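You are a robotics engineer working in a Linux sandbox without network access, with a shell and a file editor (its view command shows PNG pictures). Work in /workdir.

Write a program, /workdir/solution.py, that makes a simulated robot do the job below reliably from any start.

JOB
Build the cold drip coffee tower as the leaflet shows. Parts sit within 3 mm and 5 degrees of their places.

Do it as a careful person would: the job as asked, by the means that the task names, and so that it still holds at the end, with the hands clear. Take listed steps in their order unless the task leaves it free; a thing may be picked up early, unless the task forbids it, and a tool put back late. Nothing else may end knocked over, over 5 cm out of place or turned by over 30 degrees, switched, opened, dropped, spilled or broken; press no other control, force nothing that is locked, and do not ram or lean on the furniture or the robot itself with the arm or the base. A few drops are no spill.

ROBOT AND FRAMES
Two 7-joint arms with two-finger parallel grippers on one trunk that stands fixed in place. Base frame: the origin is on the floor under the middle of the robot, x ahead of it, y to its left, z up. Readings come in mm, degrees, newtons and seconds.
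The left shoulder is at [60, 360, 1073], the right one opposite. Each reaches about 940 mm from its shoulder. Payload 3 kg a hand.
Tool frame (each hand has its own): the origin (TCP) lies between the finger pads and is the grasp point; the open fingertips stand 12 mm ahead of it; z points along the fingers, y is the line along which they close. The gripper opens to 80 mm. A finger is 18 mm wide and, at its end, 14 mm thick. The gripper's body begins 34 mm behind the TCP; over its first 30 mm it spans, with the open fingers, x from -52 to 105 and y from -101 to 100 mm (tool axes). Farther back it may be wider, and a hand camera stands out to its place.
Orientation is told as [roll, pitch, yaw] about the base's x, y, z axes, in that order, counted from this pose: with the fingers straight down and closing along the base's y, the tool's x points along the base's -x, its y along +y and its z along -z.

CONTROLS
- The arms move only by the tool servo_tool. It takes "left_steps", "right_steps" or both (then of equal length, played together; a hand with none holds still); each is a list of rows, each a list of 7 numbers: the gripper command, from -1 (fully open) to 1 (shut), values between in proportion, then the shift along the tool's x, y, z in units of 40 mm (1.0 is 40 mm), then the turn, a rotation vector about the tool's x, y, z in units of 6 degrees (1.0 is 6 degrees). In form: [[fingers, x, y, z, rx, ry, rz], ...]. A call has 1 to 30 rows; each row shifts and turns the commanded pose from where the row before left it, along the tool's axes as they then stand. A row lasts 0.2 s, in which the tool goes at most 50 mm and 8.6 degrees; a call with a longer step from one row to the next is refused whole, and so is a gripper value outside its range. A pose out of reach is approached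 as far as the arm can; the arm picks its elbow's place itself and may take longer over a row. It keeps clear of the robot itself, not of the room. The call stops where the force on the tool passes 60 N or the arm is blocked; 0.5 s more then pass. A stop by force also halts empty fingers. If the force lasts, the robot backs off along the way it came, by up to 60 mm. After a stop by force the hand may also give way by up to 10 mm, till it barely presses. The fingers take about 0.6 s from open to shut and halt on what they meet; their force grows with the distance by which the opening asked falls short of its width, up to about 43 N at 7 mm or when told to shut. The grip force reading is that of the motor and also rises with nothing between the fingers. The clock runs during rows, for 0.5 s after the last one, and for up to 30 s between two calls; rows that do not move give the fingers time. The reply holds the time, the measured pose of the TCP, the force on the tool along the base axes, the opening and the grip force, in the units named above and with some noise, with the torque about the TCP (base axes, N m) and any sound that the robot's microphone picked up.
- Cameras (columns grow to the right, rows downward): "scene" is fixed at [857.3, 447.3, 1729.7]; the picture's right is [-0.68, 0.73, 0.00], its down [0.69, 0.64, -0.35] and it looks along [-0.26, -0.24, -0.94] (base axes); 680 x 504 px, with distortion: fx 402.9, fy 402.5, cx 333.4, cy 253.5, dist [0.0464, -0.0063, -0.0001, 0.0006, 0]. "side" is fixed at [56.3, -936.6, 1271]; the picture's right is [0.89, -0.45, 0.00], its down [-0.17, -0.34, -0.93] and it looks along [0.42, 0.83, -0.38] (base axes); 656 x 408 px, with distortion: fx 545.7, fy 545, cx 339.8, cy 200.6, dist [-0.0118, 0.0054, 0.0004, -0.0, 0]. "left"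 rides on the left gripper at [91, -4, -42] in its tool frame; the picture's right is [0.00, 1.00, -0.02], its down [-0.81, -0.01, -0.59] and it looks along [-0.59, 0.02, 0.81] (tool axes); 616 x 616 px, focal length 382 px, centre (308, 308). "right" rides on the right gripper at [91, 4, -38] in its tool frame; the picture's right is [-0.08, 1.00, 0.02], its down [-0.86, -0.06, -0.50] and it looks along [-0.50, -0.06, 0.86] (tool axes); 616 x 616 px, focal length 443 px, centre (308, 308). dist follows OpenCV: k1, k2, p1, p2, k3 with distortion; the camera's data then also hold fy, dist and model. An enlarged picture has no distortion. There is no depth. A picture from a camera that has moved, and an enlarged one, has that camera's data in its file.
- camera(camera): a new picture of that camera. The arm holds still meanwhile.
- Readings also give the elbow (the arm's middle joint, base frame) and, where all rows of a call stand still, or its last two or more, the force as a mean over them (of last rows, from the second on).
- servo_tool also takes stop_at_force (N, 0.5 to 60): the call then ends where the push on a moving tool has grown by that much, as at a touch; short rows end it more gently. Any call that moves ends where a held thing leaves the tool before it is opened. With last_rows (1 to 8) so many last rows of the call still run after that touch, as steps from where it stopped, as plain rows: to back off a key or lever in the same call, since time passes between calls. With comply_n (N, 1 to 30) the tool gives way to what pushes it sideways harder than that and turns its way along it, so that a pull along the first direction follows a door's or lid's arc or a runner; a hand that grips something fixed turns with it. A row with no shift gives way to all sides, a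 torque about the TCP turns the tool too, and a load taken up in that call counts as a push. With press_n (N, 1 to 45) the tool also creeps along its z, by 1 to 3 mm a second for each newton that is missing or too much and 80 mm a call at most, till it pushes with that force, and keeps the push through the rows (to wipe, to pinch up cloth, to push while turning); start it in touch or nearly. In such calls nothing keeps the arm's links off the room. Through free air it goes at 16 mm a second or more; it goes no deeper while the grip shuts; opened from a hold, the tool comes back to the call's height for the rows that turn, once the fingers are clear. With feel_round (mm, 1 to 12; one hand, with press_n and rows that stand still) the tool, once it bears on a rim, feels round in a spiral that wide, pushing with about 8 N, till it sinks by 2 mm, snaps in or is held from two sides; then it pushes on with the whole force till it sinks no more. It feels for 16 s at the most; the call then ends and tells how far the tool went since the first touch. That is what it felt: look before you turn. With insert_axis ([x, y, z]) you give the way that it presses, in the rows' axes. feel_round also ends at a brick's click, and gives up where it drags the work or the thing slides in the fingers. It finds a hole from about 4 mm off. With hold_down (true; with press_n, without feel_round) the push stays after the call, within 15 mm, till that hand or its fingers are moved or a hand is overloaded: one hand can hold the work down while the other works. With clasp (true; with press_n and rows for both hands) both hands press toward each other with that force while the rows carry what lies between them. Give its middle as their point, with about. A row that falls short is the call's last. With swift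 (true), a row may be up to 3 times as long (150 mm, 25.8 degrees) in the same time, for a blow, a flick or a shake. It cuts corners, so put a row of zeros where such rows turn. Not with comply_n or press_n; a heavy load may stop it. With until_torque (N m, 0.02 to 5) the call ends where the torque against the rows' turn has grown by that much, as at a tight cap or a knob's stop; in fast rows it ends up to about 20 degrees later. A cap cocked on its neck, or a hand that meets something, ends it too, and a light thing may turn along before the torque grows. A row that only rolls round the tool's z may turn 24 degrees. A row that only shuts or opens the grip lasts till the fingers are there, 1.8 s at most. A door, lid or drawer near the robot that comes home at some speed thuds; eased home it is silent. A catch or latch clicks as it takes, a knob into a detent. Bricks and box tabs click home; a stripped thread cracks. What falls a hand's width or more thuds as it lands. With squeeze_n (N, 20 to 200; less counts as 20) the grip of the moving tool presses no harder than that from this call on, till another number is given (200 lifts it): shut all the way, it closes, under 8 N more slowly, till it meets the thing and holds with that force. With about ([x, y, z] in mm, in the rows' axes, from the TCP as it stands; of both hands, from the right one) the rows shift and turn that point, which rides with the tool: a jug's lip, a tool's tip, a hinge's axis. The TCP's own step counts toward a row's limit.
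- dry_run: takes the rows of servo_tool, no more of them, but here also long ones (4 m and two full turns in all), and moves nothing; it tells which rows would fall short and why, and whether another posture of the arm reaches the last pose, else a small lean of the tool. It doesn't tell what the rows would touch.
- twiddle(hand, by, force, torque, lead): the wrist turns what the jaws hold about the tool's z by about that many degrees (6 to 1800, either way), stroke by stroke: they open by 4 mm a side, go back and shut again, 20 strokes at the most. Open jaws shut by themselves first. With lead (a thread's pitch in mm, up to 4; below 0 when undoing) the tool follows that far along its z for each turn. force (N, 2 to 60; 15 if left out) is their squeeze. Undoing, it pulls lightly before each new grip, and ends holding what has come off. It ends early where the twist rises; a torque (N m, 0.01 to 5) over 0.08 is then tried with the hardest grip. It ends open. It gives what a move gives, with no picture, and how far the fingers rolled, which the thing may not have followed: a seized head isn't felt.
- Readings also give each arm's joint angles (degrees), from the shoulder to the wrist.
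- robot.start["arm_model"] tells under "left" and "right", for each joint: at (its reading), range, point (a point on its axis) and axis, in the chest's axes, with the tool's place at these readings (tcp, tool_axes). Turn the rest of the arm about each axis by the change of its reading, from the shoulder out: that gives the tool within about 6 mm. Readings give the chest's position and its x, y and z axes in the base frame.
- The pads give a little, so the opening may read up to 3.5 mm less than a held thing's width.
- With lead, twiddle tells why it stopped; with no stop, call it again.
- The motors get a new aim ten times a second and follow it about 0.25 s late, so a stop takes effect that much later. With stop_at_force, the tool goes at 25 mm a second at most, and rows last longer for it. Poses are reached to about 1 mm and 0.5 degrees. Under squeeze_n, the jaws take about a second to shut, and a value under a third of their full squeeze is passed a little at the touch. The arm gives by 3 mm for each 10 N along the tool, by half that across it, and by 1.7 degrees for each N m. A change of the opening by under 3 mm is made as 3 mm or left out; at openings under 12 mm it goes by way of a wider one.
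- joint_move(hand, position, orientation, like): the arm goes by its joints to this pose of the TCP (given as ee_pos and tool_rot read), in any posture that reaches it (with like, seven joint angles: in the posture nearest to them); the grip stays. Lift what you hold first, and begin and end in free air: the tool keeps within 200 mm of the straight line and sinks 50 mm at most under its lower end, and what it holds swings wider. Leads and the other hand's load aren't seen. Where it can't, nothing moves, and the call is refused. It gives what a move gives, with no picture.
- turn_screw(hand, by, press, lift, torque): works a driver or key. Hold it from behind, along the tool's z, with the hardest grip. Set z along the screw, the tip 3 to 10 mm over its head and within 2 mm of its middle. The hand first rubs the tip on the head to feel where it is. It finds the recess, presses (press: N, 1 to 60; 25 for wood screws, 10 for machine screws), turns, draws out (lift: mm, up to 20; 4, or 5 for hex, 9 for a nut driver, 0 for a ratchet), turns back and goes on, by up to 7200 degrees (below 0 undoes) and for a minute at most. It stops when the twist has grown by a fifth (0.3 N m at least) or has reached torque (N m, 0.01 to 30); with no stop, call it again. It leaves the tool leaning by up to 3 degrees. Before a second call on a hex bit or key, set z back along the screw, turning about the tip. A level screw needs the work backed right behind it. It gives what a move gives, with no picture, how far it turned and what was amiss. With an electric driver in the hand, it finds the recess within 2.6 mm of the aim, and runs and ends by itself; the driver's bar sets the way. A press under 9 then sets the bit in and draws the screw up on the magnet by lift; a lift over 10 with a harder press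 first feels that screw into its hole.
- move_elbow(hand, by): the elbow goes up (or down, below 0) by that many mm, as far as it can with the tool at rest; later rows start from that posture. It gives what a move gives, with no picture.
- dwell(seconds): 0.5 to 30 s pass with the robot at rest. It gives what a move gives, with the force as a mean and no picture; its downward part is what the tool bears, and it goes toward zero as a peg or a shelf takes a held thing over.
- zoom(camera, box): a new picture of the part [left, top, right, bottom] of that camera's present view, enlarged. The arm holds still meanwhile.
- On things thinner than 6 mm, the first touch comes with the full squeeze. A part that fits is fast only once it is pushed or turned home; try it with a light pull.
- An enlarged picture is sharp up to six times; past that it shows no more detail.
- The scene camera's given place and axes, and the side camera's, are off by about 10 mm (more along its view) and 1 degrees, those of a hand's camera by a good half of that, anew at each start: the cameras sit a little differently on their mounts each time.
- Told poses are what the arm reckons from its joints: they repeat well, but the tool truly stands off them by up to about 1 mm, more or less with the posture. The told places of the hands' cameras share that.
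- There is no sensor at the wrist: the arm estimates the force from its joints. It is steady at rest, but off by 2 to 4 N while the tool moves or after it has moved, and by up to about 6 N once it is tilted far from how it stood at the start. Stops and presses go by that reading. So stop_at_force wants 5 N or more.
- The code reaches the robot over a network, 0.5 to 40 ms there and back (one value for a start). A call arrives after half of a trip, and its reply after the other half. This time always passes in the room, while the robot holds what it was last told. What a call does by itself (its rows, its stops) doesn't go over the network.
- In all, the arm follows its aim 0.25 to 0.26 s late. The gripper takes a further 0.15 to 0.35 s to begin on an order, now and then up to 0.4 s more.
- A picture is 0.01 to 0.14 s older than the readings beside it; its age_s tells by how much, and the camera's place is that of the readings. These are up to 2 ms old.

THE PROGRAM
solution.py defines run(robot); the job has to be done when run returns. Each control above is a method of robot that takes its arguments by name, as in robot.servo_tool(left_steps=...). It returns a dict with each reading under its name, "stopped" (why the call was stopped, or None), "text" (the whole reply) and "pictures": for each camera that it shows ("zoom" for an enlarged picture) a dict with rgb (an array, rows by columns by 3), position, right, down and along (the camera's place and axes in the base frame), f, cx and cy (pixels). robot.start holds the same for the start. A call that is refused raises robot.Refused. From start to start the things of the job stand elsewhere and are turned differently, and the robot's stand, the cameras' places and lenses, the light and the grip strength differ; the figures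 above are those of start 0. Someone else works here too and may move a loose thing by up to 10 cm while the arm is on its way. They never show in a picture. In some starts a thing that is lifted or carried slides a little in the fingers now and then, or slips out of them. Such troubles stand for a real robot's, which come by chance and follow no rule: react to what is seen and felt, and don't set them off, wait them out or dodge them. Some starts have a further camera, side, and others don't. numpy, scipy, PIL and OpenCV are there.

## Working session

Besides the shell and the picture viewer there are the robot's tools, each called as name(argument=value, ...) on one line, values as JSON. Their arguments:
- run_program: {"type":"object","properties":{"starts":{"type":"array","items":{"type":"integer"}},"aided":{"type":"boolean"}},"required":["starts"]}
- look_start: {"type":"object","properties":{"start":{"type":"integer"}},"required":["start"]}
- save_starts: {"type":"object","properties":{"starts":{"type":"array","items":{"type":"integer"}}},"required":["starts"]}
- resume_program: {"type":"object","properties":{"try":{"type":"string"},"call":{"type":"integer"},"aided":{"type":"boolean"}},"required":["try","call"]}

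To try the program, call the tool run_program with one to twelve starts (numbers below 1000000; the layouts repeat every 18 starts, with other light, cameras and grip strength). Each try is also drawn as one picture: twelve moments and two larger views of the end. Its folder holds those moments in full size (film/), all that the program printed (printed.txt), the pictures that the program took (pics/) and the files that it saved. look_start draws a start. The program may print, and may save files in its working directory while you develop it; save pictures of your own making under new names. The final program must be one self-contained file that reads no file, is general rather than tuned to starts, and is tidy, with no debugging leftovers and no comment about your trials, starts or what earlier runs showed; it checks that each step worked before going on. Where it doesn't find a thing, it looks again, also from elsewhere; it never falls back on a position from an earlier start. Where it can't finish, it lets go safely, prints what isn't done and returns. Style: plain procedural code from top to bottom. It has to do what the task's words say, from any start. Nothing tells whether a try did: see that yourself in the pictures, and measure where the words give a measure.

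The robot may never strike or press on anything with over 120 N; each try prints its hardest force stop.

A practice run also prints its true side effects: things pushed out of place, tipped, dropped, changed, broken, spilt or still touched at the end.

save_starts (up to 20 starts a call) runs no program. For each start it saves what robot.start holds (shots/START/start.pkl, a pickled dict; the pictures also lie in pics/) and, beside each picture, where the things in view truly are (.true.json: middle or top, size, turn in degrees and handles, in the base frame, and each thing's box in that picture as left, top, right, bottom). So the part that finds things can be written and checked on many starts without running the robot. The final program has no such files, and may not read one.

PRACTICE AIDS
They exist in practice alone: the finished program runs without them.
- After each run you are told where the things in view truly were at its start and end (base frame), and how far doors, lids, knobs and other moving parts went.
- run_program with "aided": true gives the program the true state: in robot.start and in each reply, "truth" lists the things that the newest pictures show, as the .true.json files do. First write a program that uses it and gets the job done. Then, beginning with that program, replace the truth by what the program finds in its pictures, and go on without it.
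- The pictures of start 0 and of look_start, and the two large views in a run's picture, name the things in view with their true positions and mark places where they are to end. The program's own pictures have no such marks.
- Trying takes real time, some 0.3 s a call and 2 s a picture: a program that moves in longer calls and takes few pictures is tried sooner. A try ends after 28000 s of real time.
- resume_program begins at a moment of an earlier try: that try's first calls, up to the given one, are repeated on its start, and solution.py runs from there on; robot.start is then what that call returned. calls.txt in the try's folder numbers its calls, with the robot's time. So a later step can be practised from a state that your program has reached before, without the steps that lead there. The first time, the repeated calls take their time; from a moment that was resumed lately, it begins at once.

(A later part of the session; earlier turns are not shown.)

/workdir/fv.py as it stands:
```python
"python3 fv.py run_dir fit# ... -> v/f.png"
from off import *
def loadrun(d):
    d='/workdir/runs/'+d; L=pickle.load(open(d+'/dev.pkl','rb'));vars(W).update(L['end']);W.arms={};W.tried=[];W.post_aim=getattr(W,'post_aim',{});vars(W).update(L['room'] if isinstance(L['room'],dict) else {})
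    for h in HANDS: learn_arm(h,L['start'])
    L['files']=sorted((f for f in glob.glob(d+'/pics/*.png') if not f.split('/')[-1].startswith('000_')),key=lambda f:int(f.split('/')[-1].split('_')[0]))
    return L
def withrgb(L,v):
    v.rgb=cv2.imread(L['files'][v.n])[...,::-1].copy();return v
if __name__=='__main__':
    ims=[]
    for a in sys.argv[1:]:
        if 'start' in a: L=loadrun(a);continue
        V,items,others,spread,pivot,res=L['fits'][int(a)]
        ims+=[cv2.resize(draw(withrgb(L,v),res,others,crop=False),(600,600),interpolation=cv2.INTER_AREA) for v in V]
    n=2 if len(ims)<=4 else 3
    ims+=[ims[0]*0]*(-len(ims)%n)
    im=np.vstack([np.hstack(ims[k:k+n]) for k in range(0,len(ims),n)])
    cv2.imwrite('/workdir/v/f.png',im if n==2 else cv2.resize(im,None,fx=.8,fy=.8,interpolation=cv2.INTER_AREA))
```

```bash
cd /workdir && grep -v -E 'fit#|locate' runs/024_start27/dev.txt | head -9 | cut -c1-200;  for s in 1 9 11 12 30; do echo "== $s $(grep -m1 'PLACE carafe' runs/024_start$s/dev.txt)"; awk '/PLACE cara/{p=1} p' runs/024_start$s/dev.txt | grep -m3 -E 'let_go|release' | cut -c1-170; done; echo; awk '/PLACE dark/{p=1} p' runs/024_start12/dev.txt | grep -v swing | head -42 | cut -c1-150
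```

```text
   ! joint_move 82.5 the left wrist leant on something, up to 49 N
   swing l 82.5 [ 397.  359. 1121.] [ -9. -48.  -8. 159.  36.  63. -63.] dq 1 w 54.0  
   ! joint_move 83.3 the left wrist leant on something, up to 47 N
   swing l 83.3 [ 397.  359. 1121.] [ -9. -48.  -8. 159.  36.  63. -63.] dq 1 w 54.0  
   ! joint_move 84.0 the left wrist leant on something, up to 45 N
   swing l 84.0 [ 397.  359. 1121.] [ -9. -48.  -8. 159.  36.  63. -63.] dq 1 w 54.0  
   ! joint_move 84.8 the left wrist leant on something, up to 45 N
   swing l 84.8 [ 397.  359. 1121.] [ -9. -48.  -8. 159.  36.  63. -63.] dq 1 w 54.0  
   ! joint_move 85.6 the left wrist leant on something, up to 45 N
== 1 PLACE carafe l[7,0,71 t45 ^ w43]5.7 t 242.4 state 5 call 145
  before release carafe off [0.1 0.1 1.2] ang 0.7 ('TRUE err', array([-0. ,  0. ,  1.7]), 'tilt', 0, 'foot 23.1')
   glide l 273.5 let_go [-19.7  52.5  67.1] left [ 0.1  0.5 -0.1] 0.1 dF [-2.4  0.2 -2. ] w 48.3 
  after release carafe off [-0.  -0.6  0.3] ang 0.3 ('TRUE err', array([0.5, 0.7, 1.1]), 'tilt', 0, 'foot 23.1')
== 9 PLACE carafe r[8,0,72 t90 ^ w41]6.5 t 487.5 state 12 call 254
  before release carafe off [ 0.5  0.  -0.6] ang 0.1 ('TRUE err', array([ 0.2, -0.1,  0.3]), 'tilt', 0, 'foot 23.0')
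   glide r 513.7 let_go [-79.8  -5.7  11. ] left [-0.   0.7  0.5] 0.1 dF [ 0.4 -0.6 -0.9] w 42.7 
  after release carafe off [0.2 0.2 0.9] ang 0.7 ('TRUE err', array([ 1. , -0.4,  0.8]), 'tilt', 0, 'foot 23.0')
== 11 PLACE carafe l[8,0,69 t90 ^ w43]4.6 t 277.4 state 7 call 155
  before release carafe off [ 0.2 -0.4  1. ] ang 0.3 ('TRUE err', array([ 1. , -0.4,  2.1]), 'tilt', 1, 'foot 23.0')
   glide l 299.6 let_go [-49.8  62.6   9.8] left [ 0.  -0.2  0.3] 0.0 dF [ 0.1  0.5 -1.3] w 45.3 
  after release carafe off [-0.8 -0.1  0.3] ang 0.3 ('TRUE err', array([ 0.4, -0.2,  2.5]), 'tilt', 0, 'foot 23.0')
== 12 PLACE carafe r[-7,0,68 t45 v w42]7.4 t 274.0 state 6 call 163
  before release carafe off [-0.5  0.4  1.4] ang 0.7 ('TRUE err', array([0. , 0.6, 1.8]), 'tilt', 2, 'foot 22.9')
   glide r 304.2 let_go [-58.4  -0.8  64.7] left [-0.1  0.5 -0.6] 0.1 dF [ 3.7  0.5 -0.1] w 45.8 
  after release carafe off [ 0.  18.5  2.1] ang 10.0 ('TRUE err', array([ 3.5,  0.9, -1.6]), 'tilt', 7, 'foot 24.0')
== 30 PLACE carafe r[7,0,68 t45 ^ w42]7.1 t 272.0 state 6 call 159
  before release carafe off [ 0.3 -0.   1. ] ang 0.3 ('TRUE err', array([ 0.6, -0.6,  0.6]), 'tilt', 0, 'foot 22.9')
   glide r 304.7 let_go [-56.3  -1.   66.9] left [-0.6 -0.4 -0.2] 0.1 dF [ 5.4 -0.5 -4.5] w 45.3 
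  after release carafe off [0.7 0.5 1.7] ang 0.8 ('TRUE err', array([-0. , -0.4,  1.2]), 'tilt', 0, 'foot 22.9')

PLACE dark shelf l[-43,0,15 t15 v w52]2.0 t 567.2 state 14 call 376
   fit#293 dark shelf ['l127'] sh 0.99 n 95 [-0.3  0.2  0.1 -0.1 -0.   0.1]
   fit#294 upright ['l127'] sh 0.38 n 281 [ 1.3  3.1 -0.5  0.   0.   1.4]
   fit#295 upright ['r128'] sh 0.09 n 161 [-3.  -2.6 -0.4 -0.   0.   0. ]
   fit#296 upright ['s129'] sh 0.00 n 0 [0. 0. 0. 0. 0. 0.]
   fit#297 dark shelf ['l127'] sh 0.99 n 95 [-0.5  0.2  0.2 -0.1 -0.1  0. ]
   fit#298 dark shelf ['r128'] sh 1.00 n 367 [-0.6  0.8 -1.3 -0.3 -0.8  0.3]
   fit#299 dark shelf ['s129'] sh 1.00 n 1 [ 0.   1.   0.1 -0.1 -0.   0. ]
   joint [  0.4  25.8 126.9] -> [ -0.3  22.7 127.4] lean 0.8
   glide l 576.5 line_up [   9.3    1.3 -108.6] left [ 0.4  1.6 -0.2] 0.5 dF [0.3 0.6 0.2] w 52.2 
   fit#300 dark shelf ['l130'] sh 0.84 n 95 [ 0.2  0.4 -0.2  0.1  0.8  0. ]
   fit#301 upright ['l130'] sh 0.42 n 294 [ 0.5  2.5 -0.6  0.   0.   2.6]
   fit#302 upright ['r131'] sh 0.24 n 247 [ 6.7  6.4  0.6 -0.  -0.   0.8]
   fit#303 upright ['s132'] sh 0.00 n 0 [0. 0. 0. 0. 0. 0.]
   fit#304 dark shelf ['l130'] sh 0.84 n 95 [-0.2  0.6 -0.1  0.1  0.3  0. ]
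   fit#305 dark shelf ['r131'] sh 0.82 n 261 [-0.6  1.5 -1.   0.1  0.8  0.2]
   fit#306 dark shelf ['s132'] sh 1.00 n 16 [-0.6  1.  -0.  -0.  -0.  -0.1]
   joint [-1.5  0.5 21. ] -> [-1.6 -1.3 22. ] lean 0.2
   glide l 585.3 enter [  0.   0. -12.] left [ 0.7 -0.6 -4.3] 0.4 dF [ 0.  -1.8  2.1] w 52.2 HIT
   ! servo_tool 602.5 the left tool went since the first touch: [-1.0, 0.5, 0.1]
   FEEL [-0.9 -0.1 -0. ] 602.5
   glide l 603.6 enter [0.  0.  8.4] left [ 1.1 -0.4  5.7] 1.0 dF [-1.1 -0.3 -9. ] w 52.2 
   fit#307 dark shelf ['l133'] sh 0.88 n 95 [-0.2  0.1  0.5 -0.  -0.2 -0. ]
   fit#308 upright ['l133'] sh 0.46 n 264 [ 0.1  0.8 -0.4  0.   0.   0.9]
   fit#309 upright ['r134'] sh 0.22 n 241 [ 6.3  6.6  0.   0.  -0.   0.6]
   fit#310 upright ['s135'] sh 0.00 n 0 [0. 0. 0. 0. 0. 0.]
   fit#311 dark shelf ['l133'] sh 0.88 n 95 [-0.2  0.1  0.5 -0.  -0.1 -0. ]
   fit#312 dark shelf ['r134'] sh 0.73 n 271 [-0.6  1.  -0.1 -0.   0.1  0.2]
   fit#313 dark shelf ['s135'] sh 1.00 n 18 [-0.4  0.6 -0.  -0.1  0.   0. ]
   joint [ 0.9  1.4 15.7] -> [ 0.9  0.5 15.6] lean 0.2
   glide l 605.0 line_up [ 1.1 -0.9  5.3] left [-0.8  0.8 -0.7] 0.5 dF [ 0.1 -0.7  0.5] w 52.2 
   fit#314 dark shelf ['l136'] sh 0.87 n 96 [ 0.2 -0.1  0.1  0.1 -0.2 -0. ]
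   fit#315 upright ['l136'] sh 0.40 n 308 [-0.3  0.2 -0.4 -0.   0.  -0.1]
   fit#316 upright ['r137'] sh 0.23 n 244 [ 6.5  5.8  0.   0.  -0.  -0. ]
   fit#317 upright ['s138'] sh 0.00 n 0 [0. 0. 0. 0. 0. 0.]
   fit#318 dark shelf ['l136'] sh 0.87 n 95 [ 0.2 -0.1  0.1  0.1 -0.1 -0. ]
   fit#319 dark shelf ['r137'] sh 0.81 n 261 [-0.5  1.4 -0.4  0.2  0.   0.2]
   fit#320 dark shelf ['s138'] sh 1.00 n 16 [-0.1  0.5  0.  -0.1  0.   0.1]
   joint [-0.7 -0.6 21.4] -> [-0.8 -0.2 21.6] lean 0.5
   glide l 615.2 enter [  0.   0. -12.] left [ 0.5 -0.6 -4.4] 0.6 dF [-0.6 -1.   1.9] w 52.2 HIT
   ! servo_tool 632.3 the left tool went since the first touch: [-0.5, 0.4, 0.0]
   FEEL [-0.2  0.1  0.1] 632.3
```

```bash
cd /workdir && awk '/PLACE tank lid/{p++} p==2' runs/024_start13/dev.txt | grep -v swing | head -34 | cut -c1-130; cat runs/024_start*/dev.txt | grep locate | awk '{k=$2 $3; s=$(NF-1); if($2=="base"||$2=="upright"||$2=="carafe")k=$2; if(!(k in m)||s<m[k])m[k]=s} END{for(k in m)printf "%s %s; ", k,m[k]}'
```

```text
PLACE tank lid r[6,0,22 t62 ^ w67]2.0 t 722.1 state 24 call 491
   fit#344 tank lid ['r170'] sh 0.64 n 178 [-0.2  0.1 -0.1  0.  -0.8  0.1]
   fit#345 dark shelf ['r170'] sh 0.69 n 144 [-0.2  0.2 -0.1 -0.   0.   0.2]
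   fit#346 dark shelf ['l171'] sh 0.67 n 651 [-1.1 -1.  -0.5  0.  -0.   0.2]
   fit#347 dark shelf ['s172'] sh 0.75 n 181 [ 0.5  1.1 -0.5 -0.  -0.   0.2]
   fit#348 tank lid ['r170'] sh 0.62 n 182 [-0.3  0.2 -0.1  0.2 -0.6  0.2]
   fit#349 tank lid ['l171'] sh 0.15 n 87 [ 1.9  0.8 -1.6  0.2 -0.   0.2]
   fit#350 tank lid ['s172'] sh 0.44 n 68 [ 0.3  2.5 -0.3 -0.3  0.3 -0.1]
   joint [ 18.3  68.1 111.5] -> [ 17.8  68.5 113.9] lean 0.5
   glide r 730.4 line_up [ 69.3 -13.9 -68. ] left [ 0.3  0.4 -0.5] 0.3 dF [-0.7  0.8 -0.2] w 66.4 
   fit#351 tank lid ['r173'] sh 0.76 n 173 [-0.4 -0.5 -0.   0.2 -1.5  0.1]
   fit#352 dark shelf ['r173'] sh 0.78 n 46 [ 0.4  0.7  0.2 -0.   0.   0.2]
   fit#353 dark shelf ['l174'] sh 0.62 n 635 [-1.2 -0.6  0.7 -0.  -0.  -0.2]
   fit#354 dark shelf ['s175'] sh 1.00 n 1 [-0.   0.4 -0.1  0.   0.   0.1]
   fit#355 tank lid ['r173'] sh 0.72 n 203 [-1.  -0.6  0.1  0.1 -0.2  0.1]
   fit#356 tank lid ['l174'] sh 0.13 n 106 [-1.8  1.2  0.3 -0.3  0.2 -0.2]
   fit#357 tank lid ['s175'] sh 0.66 n 79 [-1.7  1.3 -1.3  0.2  0.5  0.2]
   joint [-0.3  0.4 46.4] -> [ 0.  -0.1 45.4] lean 0.3
   glide r 740.7 enter [  0.   0. -12.] left [ 0.3  0.3 -0.8] 0.0 dF [ 1.3 -1.6  1.4] w 66.4 
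   fit#358 tank lid ['r176'] sh 0.73 n 171 [-0.  -0.1  0.6  0.  -1.1 -0.1]
   fit#359 dark shelf ['r176'] sh 0.75 n 53 [-0.1 -0.2 -0.3 -0.   0.   0.3]
   fit#360 dark shelf ['l177'] sh 0.65 n 630 [-1.1 -1.2  0.4 -0.  -0.  -0.2]
   fit#361 dark shelf ['s178'] sh 1.00 n 11 [ 1.   1.6 -0.5 -0.  -0.  -1.1]
   fit#362 tank lid ['r176'] sh 0.73 n 168 [-0.2 -0.2  0.5 -0.1 -0.4 -0.1]
   fit#363 tank lid ['l177'] sh 0.18 n 118 [-0.8  1.3 -0.2 -0.3  0.2 -0.2]
   fit#364 tank lid ['s178'] sh 0.48 n 67 [-0.7  1.8 -0.9 -0.3 -0.  -0.1]
   joint [-0.1  0.2 35.3] -> [ 0.1  0.2 34.9] lean 0.5
   glide r 742.7 line_up [  0.1   0.  -23.9] left [  1.1   0.  -13.4] 0.2 dF [-0.8  1.2  0.9] w 66.4 HIT
   fit#365 tank lid ['r179'] sh 0.89 n 123 [ 0.2 -0.3  0.3  0.2 -1.1  0.2]
   fit#366 dark shelf ['r179'] sh 0.72 n 74 [-1.1 -0.7 -0.3  0.  -0.  -0.2]
   fit#367 dark shelf ['l180'] sh 0.63 n 633 [-1.  -1.2  0.2 -0.  -0.  -0.3]
   fit#368 dark shelf ['s181'] sh 0.50 n 20 [ 2.8  1.2 -0.7 -0.  -0.  -1.1]
   fit#369 tank lid ['r179'] sh 0.87 n 126 [ 0.1 -0.3  0.3  0.2 -0.9  0.2]
   fit#370 tank lid ['l180'] sh 0.19 n 124 [-0.8  1.5 -0.3 -0.4  0.2 -0.3]
watertank 0.56; groundsglass 0.70; tanklid 0.64; base 0.78; upright 0.72; valveholder 0.50; darkshelf 0.75; showerscreen 0.34; carafe 0.43; paleshelf 0.70; 
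```

```bash
cd /workdir && export OMP_NUM_THREADS=1; awk '/PLACE tank lid/{p++} p==1||p==2||p==8' runs/024_start13/dev.txt | grep -v -E 'swing|fit#' | cut -c1-125; grep 'after release drip' runs/024_start13/dev.txt; python3 fv.py 024_start12 301 302 024_start13 365 370
```

```text
PLACE tank lid r[2,0,22 t45 ^ w67]2.1 t 703.8 state 23 call 476
   joint [  0.5  57.  130.1] -> [  0.3  56.1 128.6] lean 0.4
   glide r 713.5 line_up [ 55.9   2.8 -82.6] left [-0.8 -0.3 -1. ] 0.3 dF [-1.6  0.4  0.7] w 66.4 
   joint [ 0.3 -0.9 47. ] -> [ 0.4  1.7 47.4] lean 16.7
   glide r 715.0 place [0.  0.  1.1] left [-0.1 -0.3  0.3] 0.0 dF [ 0.8  0.2 -0.3] w 66.4 
   glide r 719.5 place [-56.7  -3.6  81.3] left [ 0.3  0.6 -0.5] 0.0 dF [ 1.  -1.9  0.9] w 66.4 
Setback: the tank lid has slid in the fingers
PLACE tank lid r[6,0,22 t62 ^ w67]2.0 t 722.1 state 24 call 491
   joint [ 18.3  68.1 111.5] -> [ 17.8  68.5 113.9] lean 0.5
   glide r 730.4 line_up [ 69.3 -13.9 -68. ] left [ 0.3  0.4 -0.5] 0.3 dF [-0.7  0.8 -0.2] w 66.4 
   joint [-0.3  0.4 46.4] -> [ 0.  -0.1 45.4] lean 0.3
   glide r 740.7 enter [  0.   0. -12.] left [ 0.3  0.3 -0.8] 0.0 dF [ 1.3 -1.6  1.4] w 66.4 
   joint [-0.1  0.2 35.3] -> [ 0.1  0.2 34.9] lean 0.5
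   glide r 742.7 line_up [  0.1   0.  -23.9] left [  1.1   0.  -13.4] 0.2 dF [-0.8  1.2  0.9] w 66.4 HIT
   joint [ 0.   1.  24.5] -> [ 0.6  2.  27.4] lean 0.6
   glide r 744.3 line_up [  2.   -0.2 -16.3] left [  1.1  -0.8 -16.4] 0.8 dF [ 0.5  0.2 -0.2] w 66.4 HIT
   joint [ 1.1  1.  27.5] -> [ 1.9  1.8 26. ] lean 0.7
   glide r 745.9 line_up [  1.7  -1.5 -14.9] left [  2.3  -0.5 -14.8] 0.7 dF [ 0.4  0.9 -0.1] w 66.4 HIT
   joint [ 0.7  2.5 25.9] -> [-0.5  2.3 24.6] lean 0.7
   glide r 747.5 line_up [  2.    0.7 -13.5] left [  2.1  -0.  -13.1] 0.6 dF [-0.2 -0.1 -0.4] w 66.4 HIT
   glide r 749.4 place [ 0.   0.  24.2] left [-1.   0.5  0. ] 0.5 dF [-2.2 -1.3 -2.2] w 66.4 
   glide r 753.7 place [-69.8  15.5  60.8] left [-0.3 -1.1 -0.6] 0.1 dF [3.  0.2 1.2] w 66.4 
Setback: the tank lid does not come over its seat
PLACE tank lid r[5,-1,24 t58 ^ w67]2.0 t 911.2 state 30 call 704
   joint [ 15.5  63.2 114.7] -> [ 16.8  65.6 117. ] lean 1.8
   glide r 930.0 line_up [ 67.  -12.4 -71. ] left [-0.3  0.9  0.4] 0.4 dF [-0.7  1.3  1.4] w 66.4 
   joint [-0.7 -0.2 45.5] -> [ 0.2  0.2 44.2] lean 4.4
   glide r 931.6 line_up [ 2.  -0.7  2.1] left [ 0.2 -0.5  0.1] 0.2 dF [ 1.  -0.5 -0.2] w 66.4 
   joint [ 0.4  0.2 45.8] -> [-0.2 -1.3 48.2] lean 5.7
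   glide r 933.1 line_up [ 0.2 -1.5 -1.8] left [-0.2 -0.4  0.2] 0.2 dF [-1.1  0.1  0.5] w 66.4 
   joint [ 0.4 -0.2 45.7] -> [ 0.1 -0.8 45.5] lean 0.4
   glide r 943.4 enter [  0.   0. -12.] left [ 0.7 -0.4  0.3] 0.0 dF [-0.2 -1.1 -1.2] w 66.4 
   joint [ 0.3  0.4 34.1] -> [ 0.2  0.1 34.4] lean 0.4
   glide r 945.4 line_up [ -0.   -0.2 -23.3] left [ 0.2  0.4 -0.4] 0.3 dF [0.3 1.8 0.4] w 66.4 
   joint [-0.5  0.3 11.5] -> [-0.4  0.7 11.7] lean 0.2
   glide r 955.6 enter [  0.   0. -12.] left [ 1.7 -0.6 -1.4] 0.1 dF [-0.5  0.7  5. ] w 66.4 
   joint [0.6 1.3 0.5] -> [0.3 0.7 0.8] lean 0.1
  before release tank lid off [0.3 0.7 0.8] ang 0.1 ('TRUE err', array([-0.6, -0.3, -0.5]), 'tilt', 0, 'foot 300.7')
   glide r 961.8 let_go [-59.   11.8  62.7] left [-0.2 -0.5  1.6] 0.1 dF [ 0.5  0.4 -1.1] w 72.3 
   joint [0.3 0.7 0.8] -> [0.5 1.1 0.5] lean 0.3
  after release tank lid off [0.5 1.2 0.5] ang 0.3 ('TRUE err', array([-0.5, -0.3, -0.8]), 'tilt', 0, 'foot 300.7')
The tower is built.
  after release drip valve off [ 0.1  0.8 -0. ] ang 0.1 ('TRUE err', array([-0. , -0.4, -1.7]), 'tilt', 0, 'foot 211.8')
```

View /workdir/v/f.png

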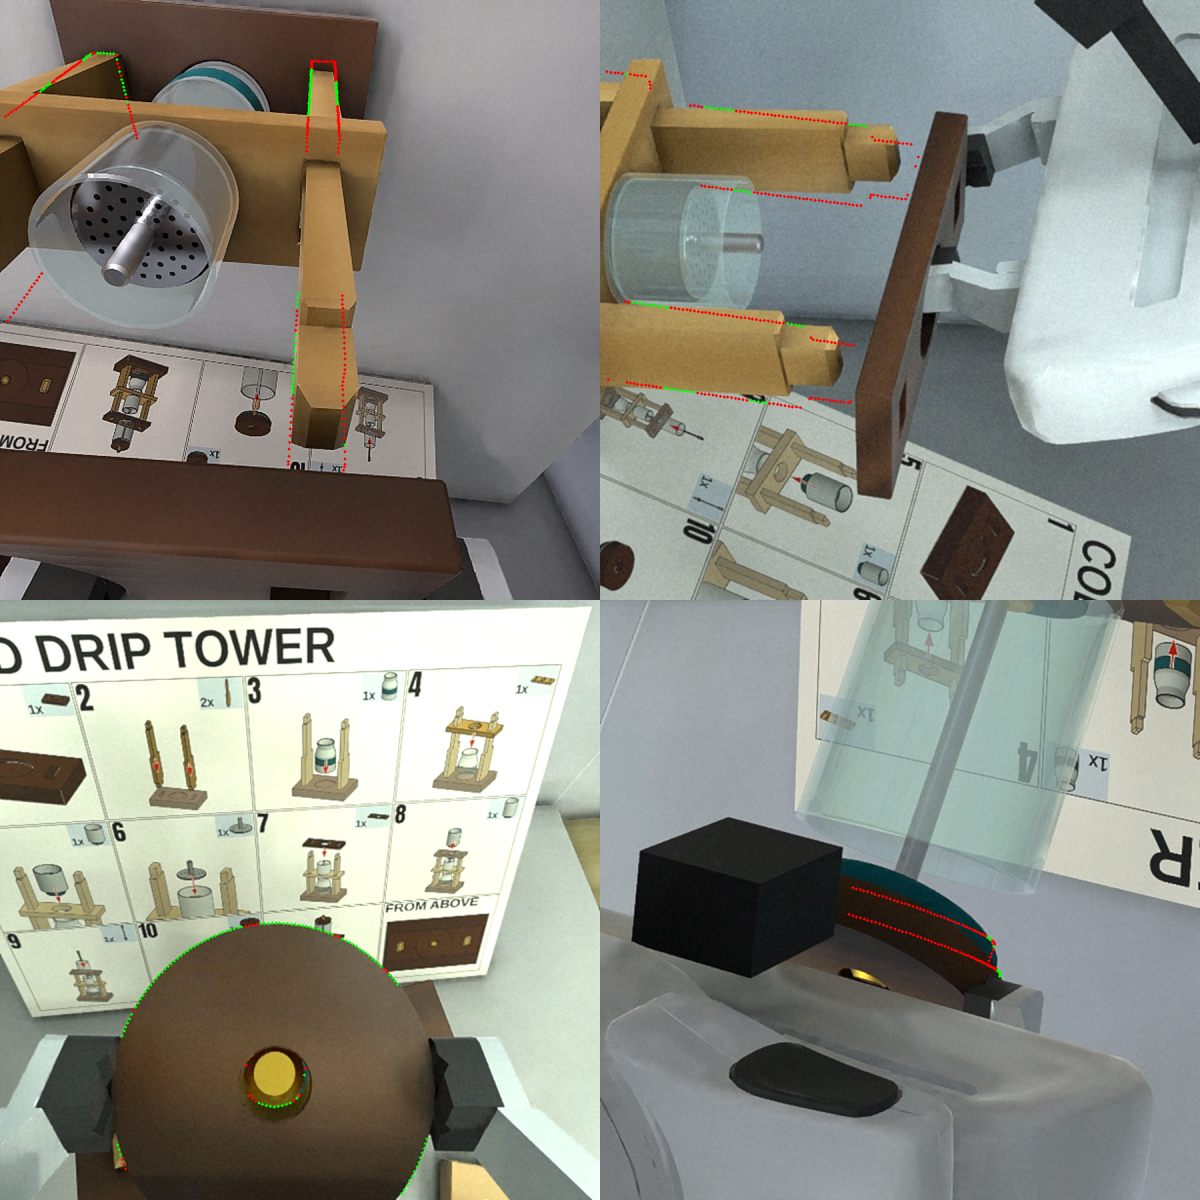

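```bash
cd /workdir && wc -l src/*.py && cat build.sh && cat ed.py
```

```text
   231 src/1_shapes.py
   212 src/2_vision.py
   237 src/3_survey.py
   296 src/4_arms.py
   325 src/5_plan.py
   130 src/6_moves.py
   227 src/7_sight.py
   265 src/8_job.py
   105 src/dev.py
    43 src/x_base.py
    19 src/x_feel.py
    33 src/x_kin.py
    17 src/x_ref.py
  2140 total
#!/bin/bash
cd /workdir; cat src/[0-9]_*.py > solution.py; [ "$1" = final ] || cat src/dev.py >> solution.py; python3 -c "import solution" && wc -l solution.py
def sub(f,a,b,n=1):
    f='/workdir/src/'+f if '/' not in f else f
    s=open(f).read(); assert s.count(a)>=1,('missing',a[:70]); assert n!=1 or s.count(a)==1,('multi',a[:70]); open(f,'w').write(s.replace(a,b))
def fun(f,name,new):
    "replace a whole top-level function"
    import re
    f='/workdir/src/'+f; s=open(f).read(); m=re.search(r'^def '+name+r'\(.*?(?=^\S|\Z)',s.replace('\ndef '+name+'(','\ndef '+name+'('),re.S|re.M)
    i=s.index('def '+name+'(');m=re.compile(r'^\S',re.M).search(s,s.index('\n',i));j=m.start() if m else len(s)
    open(f,'w').write(s[:i]+(new.strip('\n')+'\n\n\n' if new.strip() else '')+s[j:])
```

```bash
cd /workdir && cat src/8_job.py
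```

```text
# ---------------------------------------------------------------------------------------------
# The job
# ---------------------------------------------------------------------------------------------

# Offsets at which a close fit is tried, and how many setbacks are borne.
PECKS = [(0, 0), (0, 0), (1.5, 1), (-1.5, 1), (0, -2), (-3, -1), (3, -1), (0, 3.5)]
PATIENCE = 12
AWKWARD = 12


def grip(name, move):
    """Close on a part, and tell from the opening whether it is held."""
    set_opening(move.hand, 0)
    if not -4.5 < W.reply[move.hand + "_gripper_width"] - move.grasp.width < 3.5:
        set_opening(move.hand, open_for([move.grasp])[0])
        return False
    W.held[move.hand] = SimpleNamespace(**vars(move.grasp), name=name, hand=move.hand)
    return True


def let_go(hand, lift, back):
    """Open just enough to free the part, least of all between the uprights, and draw back."""
    spare = 3.2 if W.held.pop(hand).name == "carafe" else 5.5
    set_opening(hand, max(W.reply[hand + "_gripper_width"], 8) + spare)
    glide(hand, raised(tool_now(hand), lift, back), 6)


def pick(name, move):
    """Take a part, looking at it twice on the way in, and lift it unless it is on the tower."""
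    hand, item, in_tower = move.hand, W.items[name], on_tower(name)
    leaning = abs(lean(item.pose) - np.array(RESTS[item.kind])).min() > 0.5
    spread = [2, 2, 0.6, leaning, leaning, 2 * (20 < lean(item.pose) < 160 or not item.solids[0].round)]
    set_opening(hand, open_for([move.grasp], 5 if in_tower else 8)[0])
    travel(hand, move.angles)
    command("dwell", seconds=0.5)
    start = tool_now(hand)
    for station, step in (((3, 25) if in_tower else NEAR, 5), ((0, 0), 2)):
        seen = any(refit([look(camera, ball(item)[0], ball(item)[1] + 30)], name, spread, beyond=doubt)
                   for camera, doubt in ((hand, 0), (other(hand), 5), ("scene", 8)))
        target = raised(W.items[name].pose @ move.turn @ move.grasp.pose, *station)
        if not seen or misfit(name, item.pose)[0] > 10 or glide(hand, target, step, force=6):
            glide(hand, start, 6)
            raise Setback(f"the {name} is not where it was")
    if not grip(name, move):
        glide(hand, start, 6)
        raise Setback(f"the fingers missed the {name}")
    if not in_tower:
        glide(hand, raised(tool_now(hand), 50), 4)


def hand_over(name, move):
    taker, giver = move.hand, other(move.hand)
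    travel(giver, move.offer)
    command("dwell", seconds=0.5)
    sight_held(giver)
    set_opening(taker, open_for([move.grasp], 12)[0])
    travel(taker, move.angles)
    command("dwell", seconds=0.5)
    refit([look(taker)], name, [2, 2, 2, 0.5, 0.5, 0.5], tool_now(taker))
    target = W.items[name].pose @ move.turn @ move.grasp.pose
    glide(taker, raised(target, 0, 35), 5, force=7)
    if glide(taker, target, 3, force=7) or not grip(name, move):
        glide(taker, raised(target, 0, 60))
        raise Setback(f"the other hand missed the {name}")
    let_go(giver, 0, 60)
    travel(giver, W.post[giver])


def sight_held(hand):
    """Measure how a part sits in the fingers. Where it has slid far, the way ahead has to be planned anew."""
    name = W.held[hand].name
    before = W.items[name].pose
    refit([look(hand)], name, PLAY, tool_now(hand))
    if max(misfit(name, before)) > 6:
        raise Setback(f"the {name} has slid in the fingers")


def line_up(name, move, offset):
    """Bring a held part to an offset from its seat, looking and correcting until it is there."""
    for _ in range(4):
        sight_joint(name, move.hand)
        goal = seat_of(name) @ shift(*offset) @ move.turn
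        if max(misfit(name, tool_now(move.hand) @ inverse(move.grasp.pose))) > 7:
            raise Setback(f"the {name} has slid in the fingers")
        if max(misfit(name, goal)) < 3:
            return settle(move.hand, goal @ W.held[move.hand].pose)
        glide(move.hand, goal @ W.held[move.hand].pose, 5, force=8)
    raise Setback(f"the {name} does not come over its seat")


def enter(name, move, gate):
    """Ease a held part into a close fit. Where it lands on the rim, feel for the way in, or else begin anew."""
    hand = move.hand
    for x, y in PECKS:
        line_up(name, move, (x, y, gate + 3.5))
        above = tool_now(hand)
        if not glide(hand, raised(above, -12), 0.5, force=7) or over_seat(name) < max(gate - 7, 0.35 * gate):
            return
        rim = over_seat(name)
        feel_down(hand)
        if over_seat(name) < max(gate - 7, 0.65 * gate) or (gate < 10 and over_seat(name) < rim - 2.5):
            return correct(W.built, shift(*(W.items[name].pose - seat_of(name))[:2, 3]))
        glide(hand, raised(tool_now(hand), gate + 4 - over_seat(name)), 3)
    raise Setback(f"the {name} does not go into its seat")


def insert(name, move):
    """Lower a held part through its close fits until the seat bears it, and see that it is there."""
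    hand = move.hand
    for gate in W.tall * np.array(STEPS[W.items[name].kind].gates):
        if over_seat(name) > max(gate - 7, 0.35 * gate):
            enter(name, move, gate)
    for _ in range(3):
        seated = raised(tool_now(hand), -over_seat(name))
        if over_seat(name) > 1.5 and (over_seat(name) < 4 or not glide(hand, raised(seated, 3), 3, force=7)):
            glide(hand, raised(seated, -6), 0.5, force=5)
        sight_joint(name, hand)
        note("before release", name, move)
        if over_seat(name) < 3.3:
            return
        settle(hand, shift(z=over_seat(name) + 1.5) @ seat_of(name) @ move.turn @ W.held[hand].pose)
    raise Setback(f"the {name} sticks above its seat")


def place(name, move):
    hand = move.hand
    if not on_tower(name):
        travel(hand, move.angles)
        command("dwell", seconds=0.5)
    try:
        insert(name, move)
    except Setback:
        if hand in W.held:
            glide(hand, raised(tool_now(hand), max(hover_height(W.items[name].kind) - over_seat(name), 0)), 4, force=12)
        glide(hand, raised(tool_now(hand), 25, 80), 5, force=12)
        raise
    let_go(hand, *AWAY)
    sight_joint(name, hand)
    note("after release", name, move)
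    distance, angle = misfit(name, seat_of(name) @ move.turn)
    if distance > 3.5 or angle > 4:
        raise Setback(f"the {name} sits askew")


def lay_down(name, move, spot):
    hand = move.hand
    travel(hand, move.angles)
    command("dwell", seconds=0.5)
    sight_held(hand)
    target = spot @ move.turn @ W.held[hand].pose
    if glide(hand, raised(target, 30), 5, force=7) or glide(hand, raised(target, 6), 3, force=7):
        glide(hand, raised(tool_now(hand), 50))
        raise Setback(f"there is no room to put the {name} down")
    glide(hand, raised(target, -6), 0.5, force=5)
    let_go(hand, 25, 50)
    W.items[name] = moved(W.items[name], spot)


def fetch(name, way):
    """Get a part into the hand and the grasp in which it is to be placed."""
    if not way:
        raise Setback(f"no free way was found for the {name}")
    W.tried += way
    travel(other(way[0].hand), W.post[other(way[0].hand)])
    if not W.held:
        pick(name, way[0])
    for move in way[1:-1]:
        hand_over(name, move)


def relay(name, cost):
    """Move a part that is awkward to install from where it is to a better spot. Tells whether it did."""
    spot, way = plan_relay(name, cost) if cost > AWKWARD else (None, ())
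    if way:
        fetch(name, way)
        lay_down(name, way[-1], spot)
        W.tried = []
    return bool(way)


def install(name):
    if W.held or not is_seated(name):
        way, cost = plan(name)
        if relay(name, cost):
            way, cost = plan(name)
        fetch(name, way)
        place(name, way[-1])
    W.items[name] = moved(W.items[name], seat_of(name))
    W.built.append(name)


def make_way(name):
    """Move a part early if it will be awkward to take once the tower has grown."""
    costs = [cost_in_turn(name, shift(x, y) @ W.items[name].pose) for x, y in ((3, 0), (-2, 3), (-2, -3))]
    if not relay(name, np.inf if W.held else np.mean(costs)) and W.held:
        raise Setback(f"no spot was found for the {name}")


def is_seated(name):
    distance, angle = misfit(name, seat_of(name))
    return distance < 3 and angle < 4


def take_stock(name):
    """After a setback, see where the tower and the part at hand now are."""
    stand_back()
    if not sight_tower():
        search("base")
    if not W.held:
        search(name)


def build():
    """Install the parts in the leaflet's order, taking stock and trying again after each setback."""
    tasks, setbacks, unsure = [*itertools.product([make_way], ORDER[2:]), *itertools.product([install], ORDER)], 0, False
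    while tasks and setbacks <= PATIENCE:
        task, name = tasks[0]
        try:
            if unsure:
                take_stock(name)
            task(name)
            tasks, unsure, W.tried = tasks[1:], False, []
        except (Setback, W.robot.Refused) as setback:
            print("Setback:", setback)
            setbacks, unsure = setbacks + 1, True


def withdraw():
    """Put down whatever is still held, and take the hands clear."""
    for hand, hold in list(W.held.items()):
        try:
            if not relay(hold.name, np.inf):
                raise Setback(f"no spot was found for the {hold.name}")
        except Setback:
            for holder in list(W.held):
                glide(holder, raised(tool_now(holder), W.table - tool_now(holder)[2, 3]), 3, force=6)
                let_go(holder, 25, 50)
    stand_back()


def begin(robot):
    vars(W).clear()
    W.robot, W.reply, W.random, W.lens = robot, robot.start, np.random.default_rng(0), robot.start["pictures"]
    W.arms, W.told_mount, W.post, W.post_aim = {}, {}, {}, {}
    W.items, W.sides, W.held, W.tried, W.built = {}, {}, {}, [], ["base"]
    W.grip, W.trim = {hand: -1.0 for hand in HANDS}, {hand: np.zeros(13) for hand in HANDS}
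    W.scene, W.table = camera_pose(W.lens["scene"]), 0.0
    for hand in HANDS:
        learn_arm(hand, robot.start)
        W.told_mount[hand] = inverse(tool_now(hand)) @ camera_pose(W.lens[hand])


def run(robot):
    begin(robot)
    try:
        survey()
        order_uprights()
        build()
        withdraw()
    except Setback as setback:
        print("Setback:", setback)
    missing = [name for name in ORDER if name not in W.built]
    print("Not done: " + ", ".join(missing) if missing else "The tower is built.")
```

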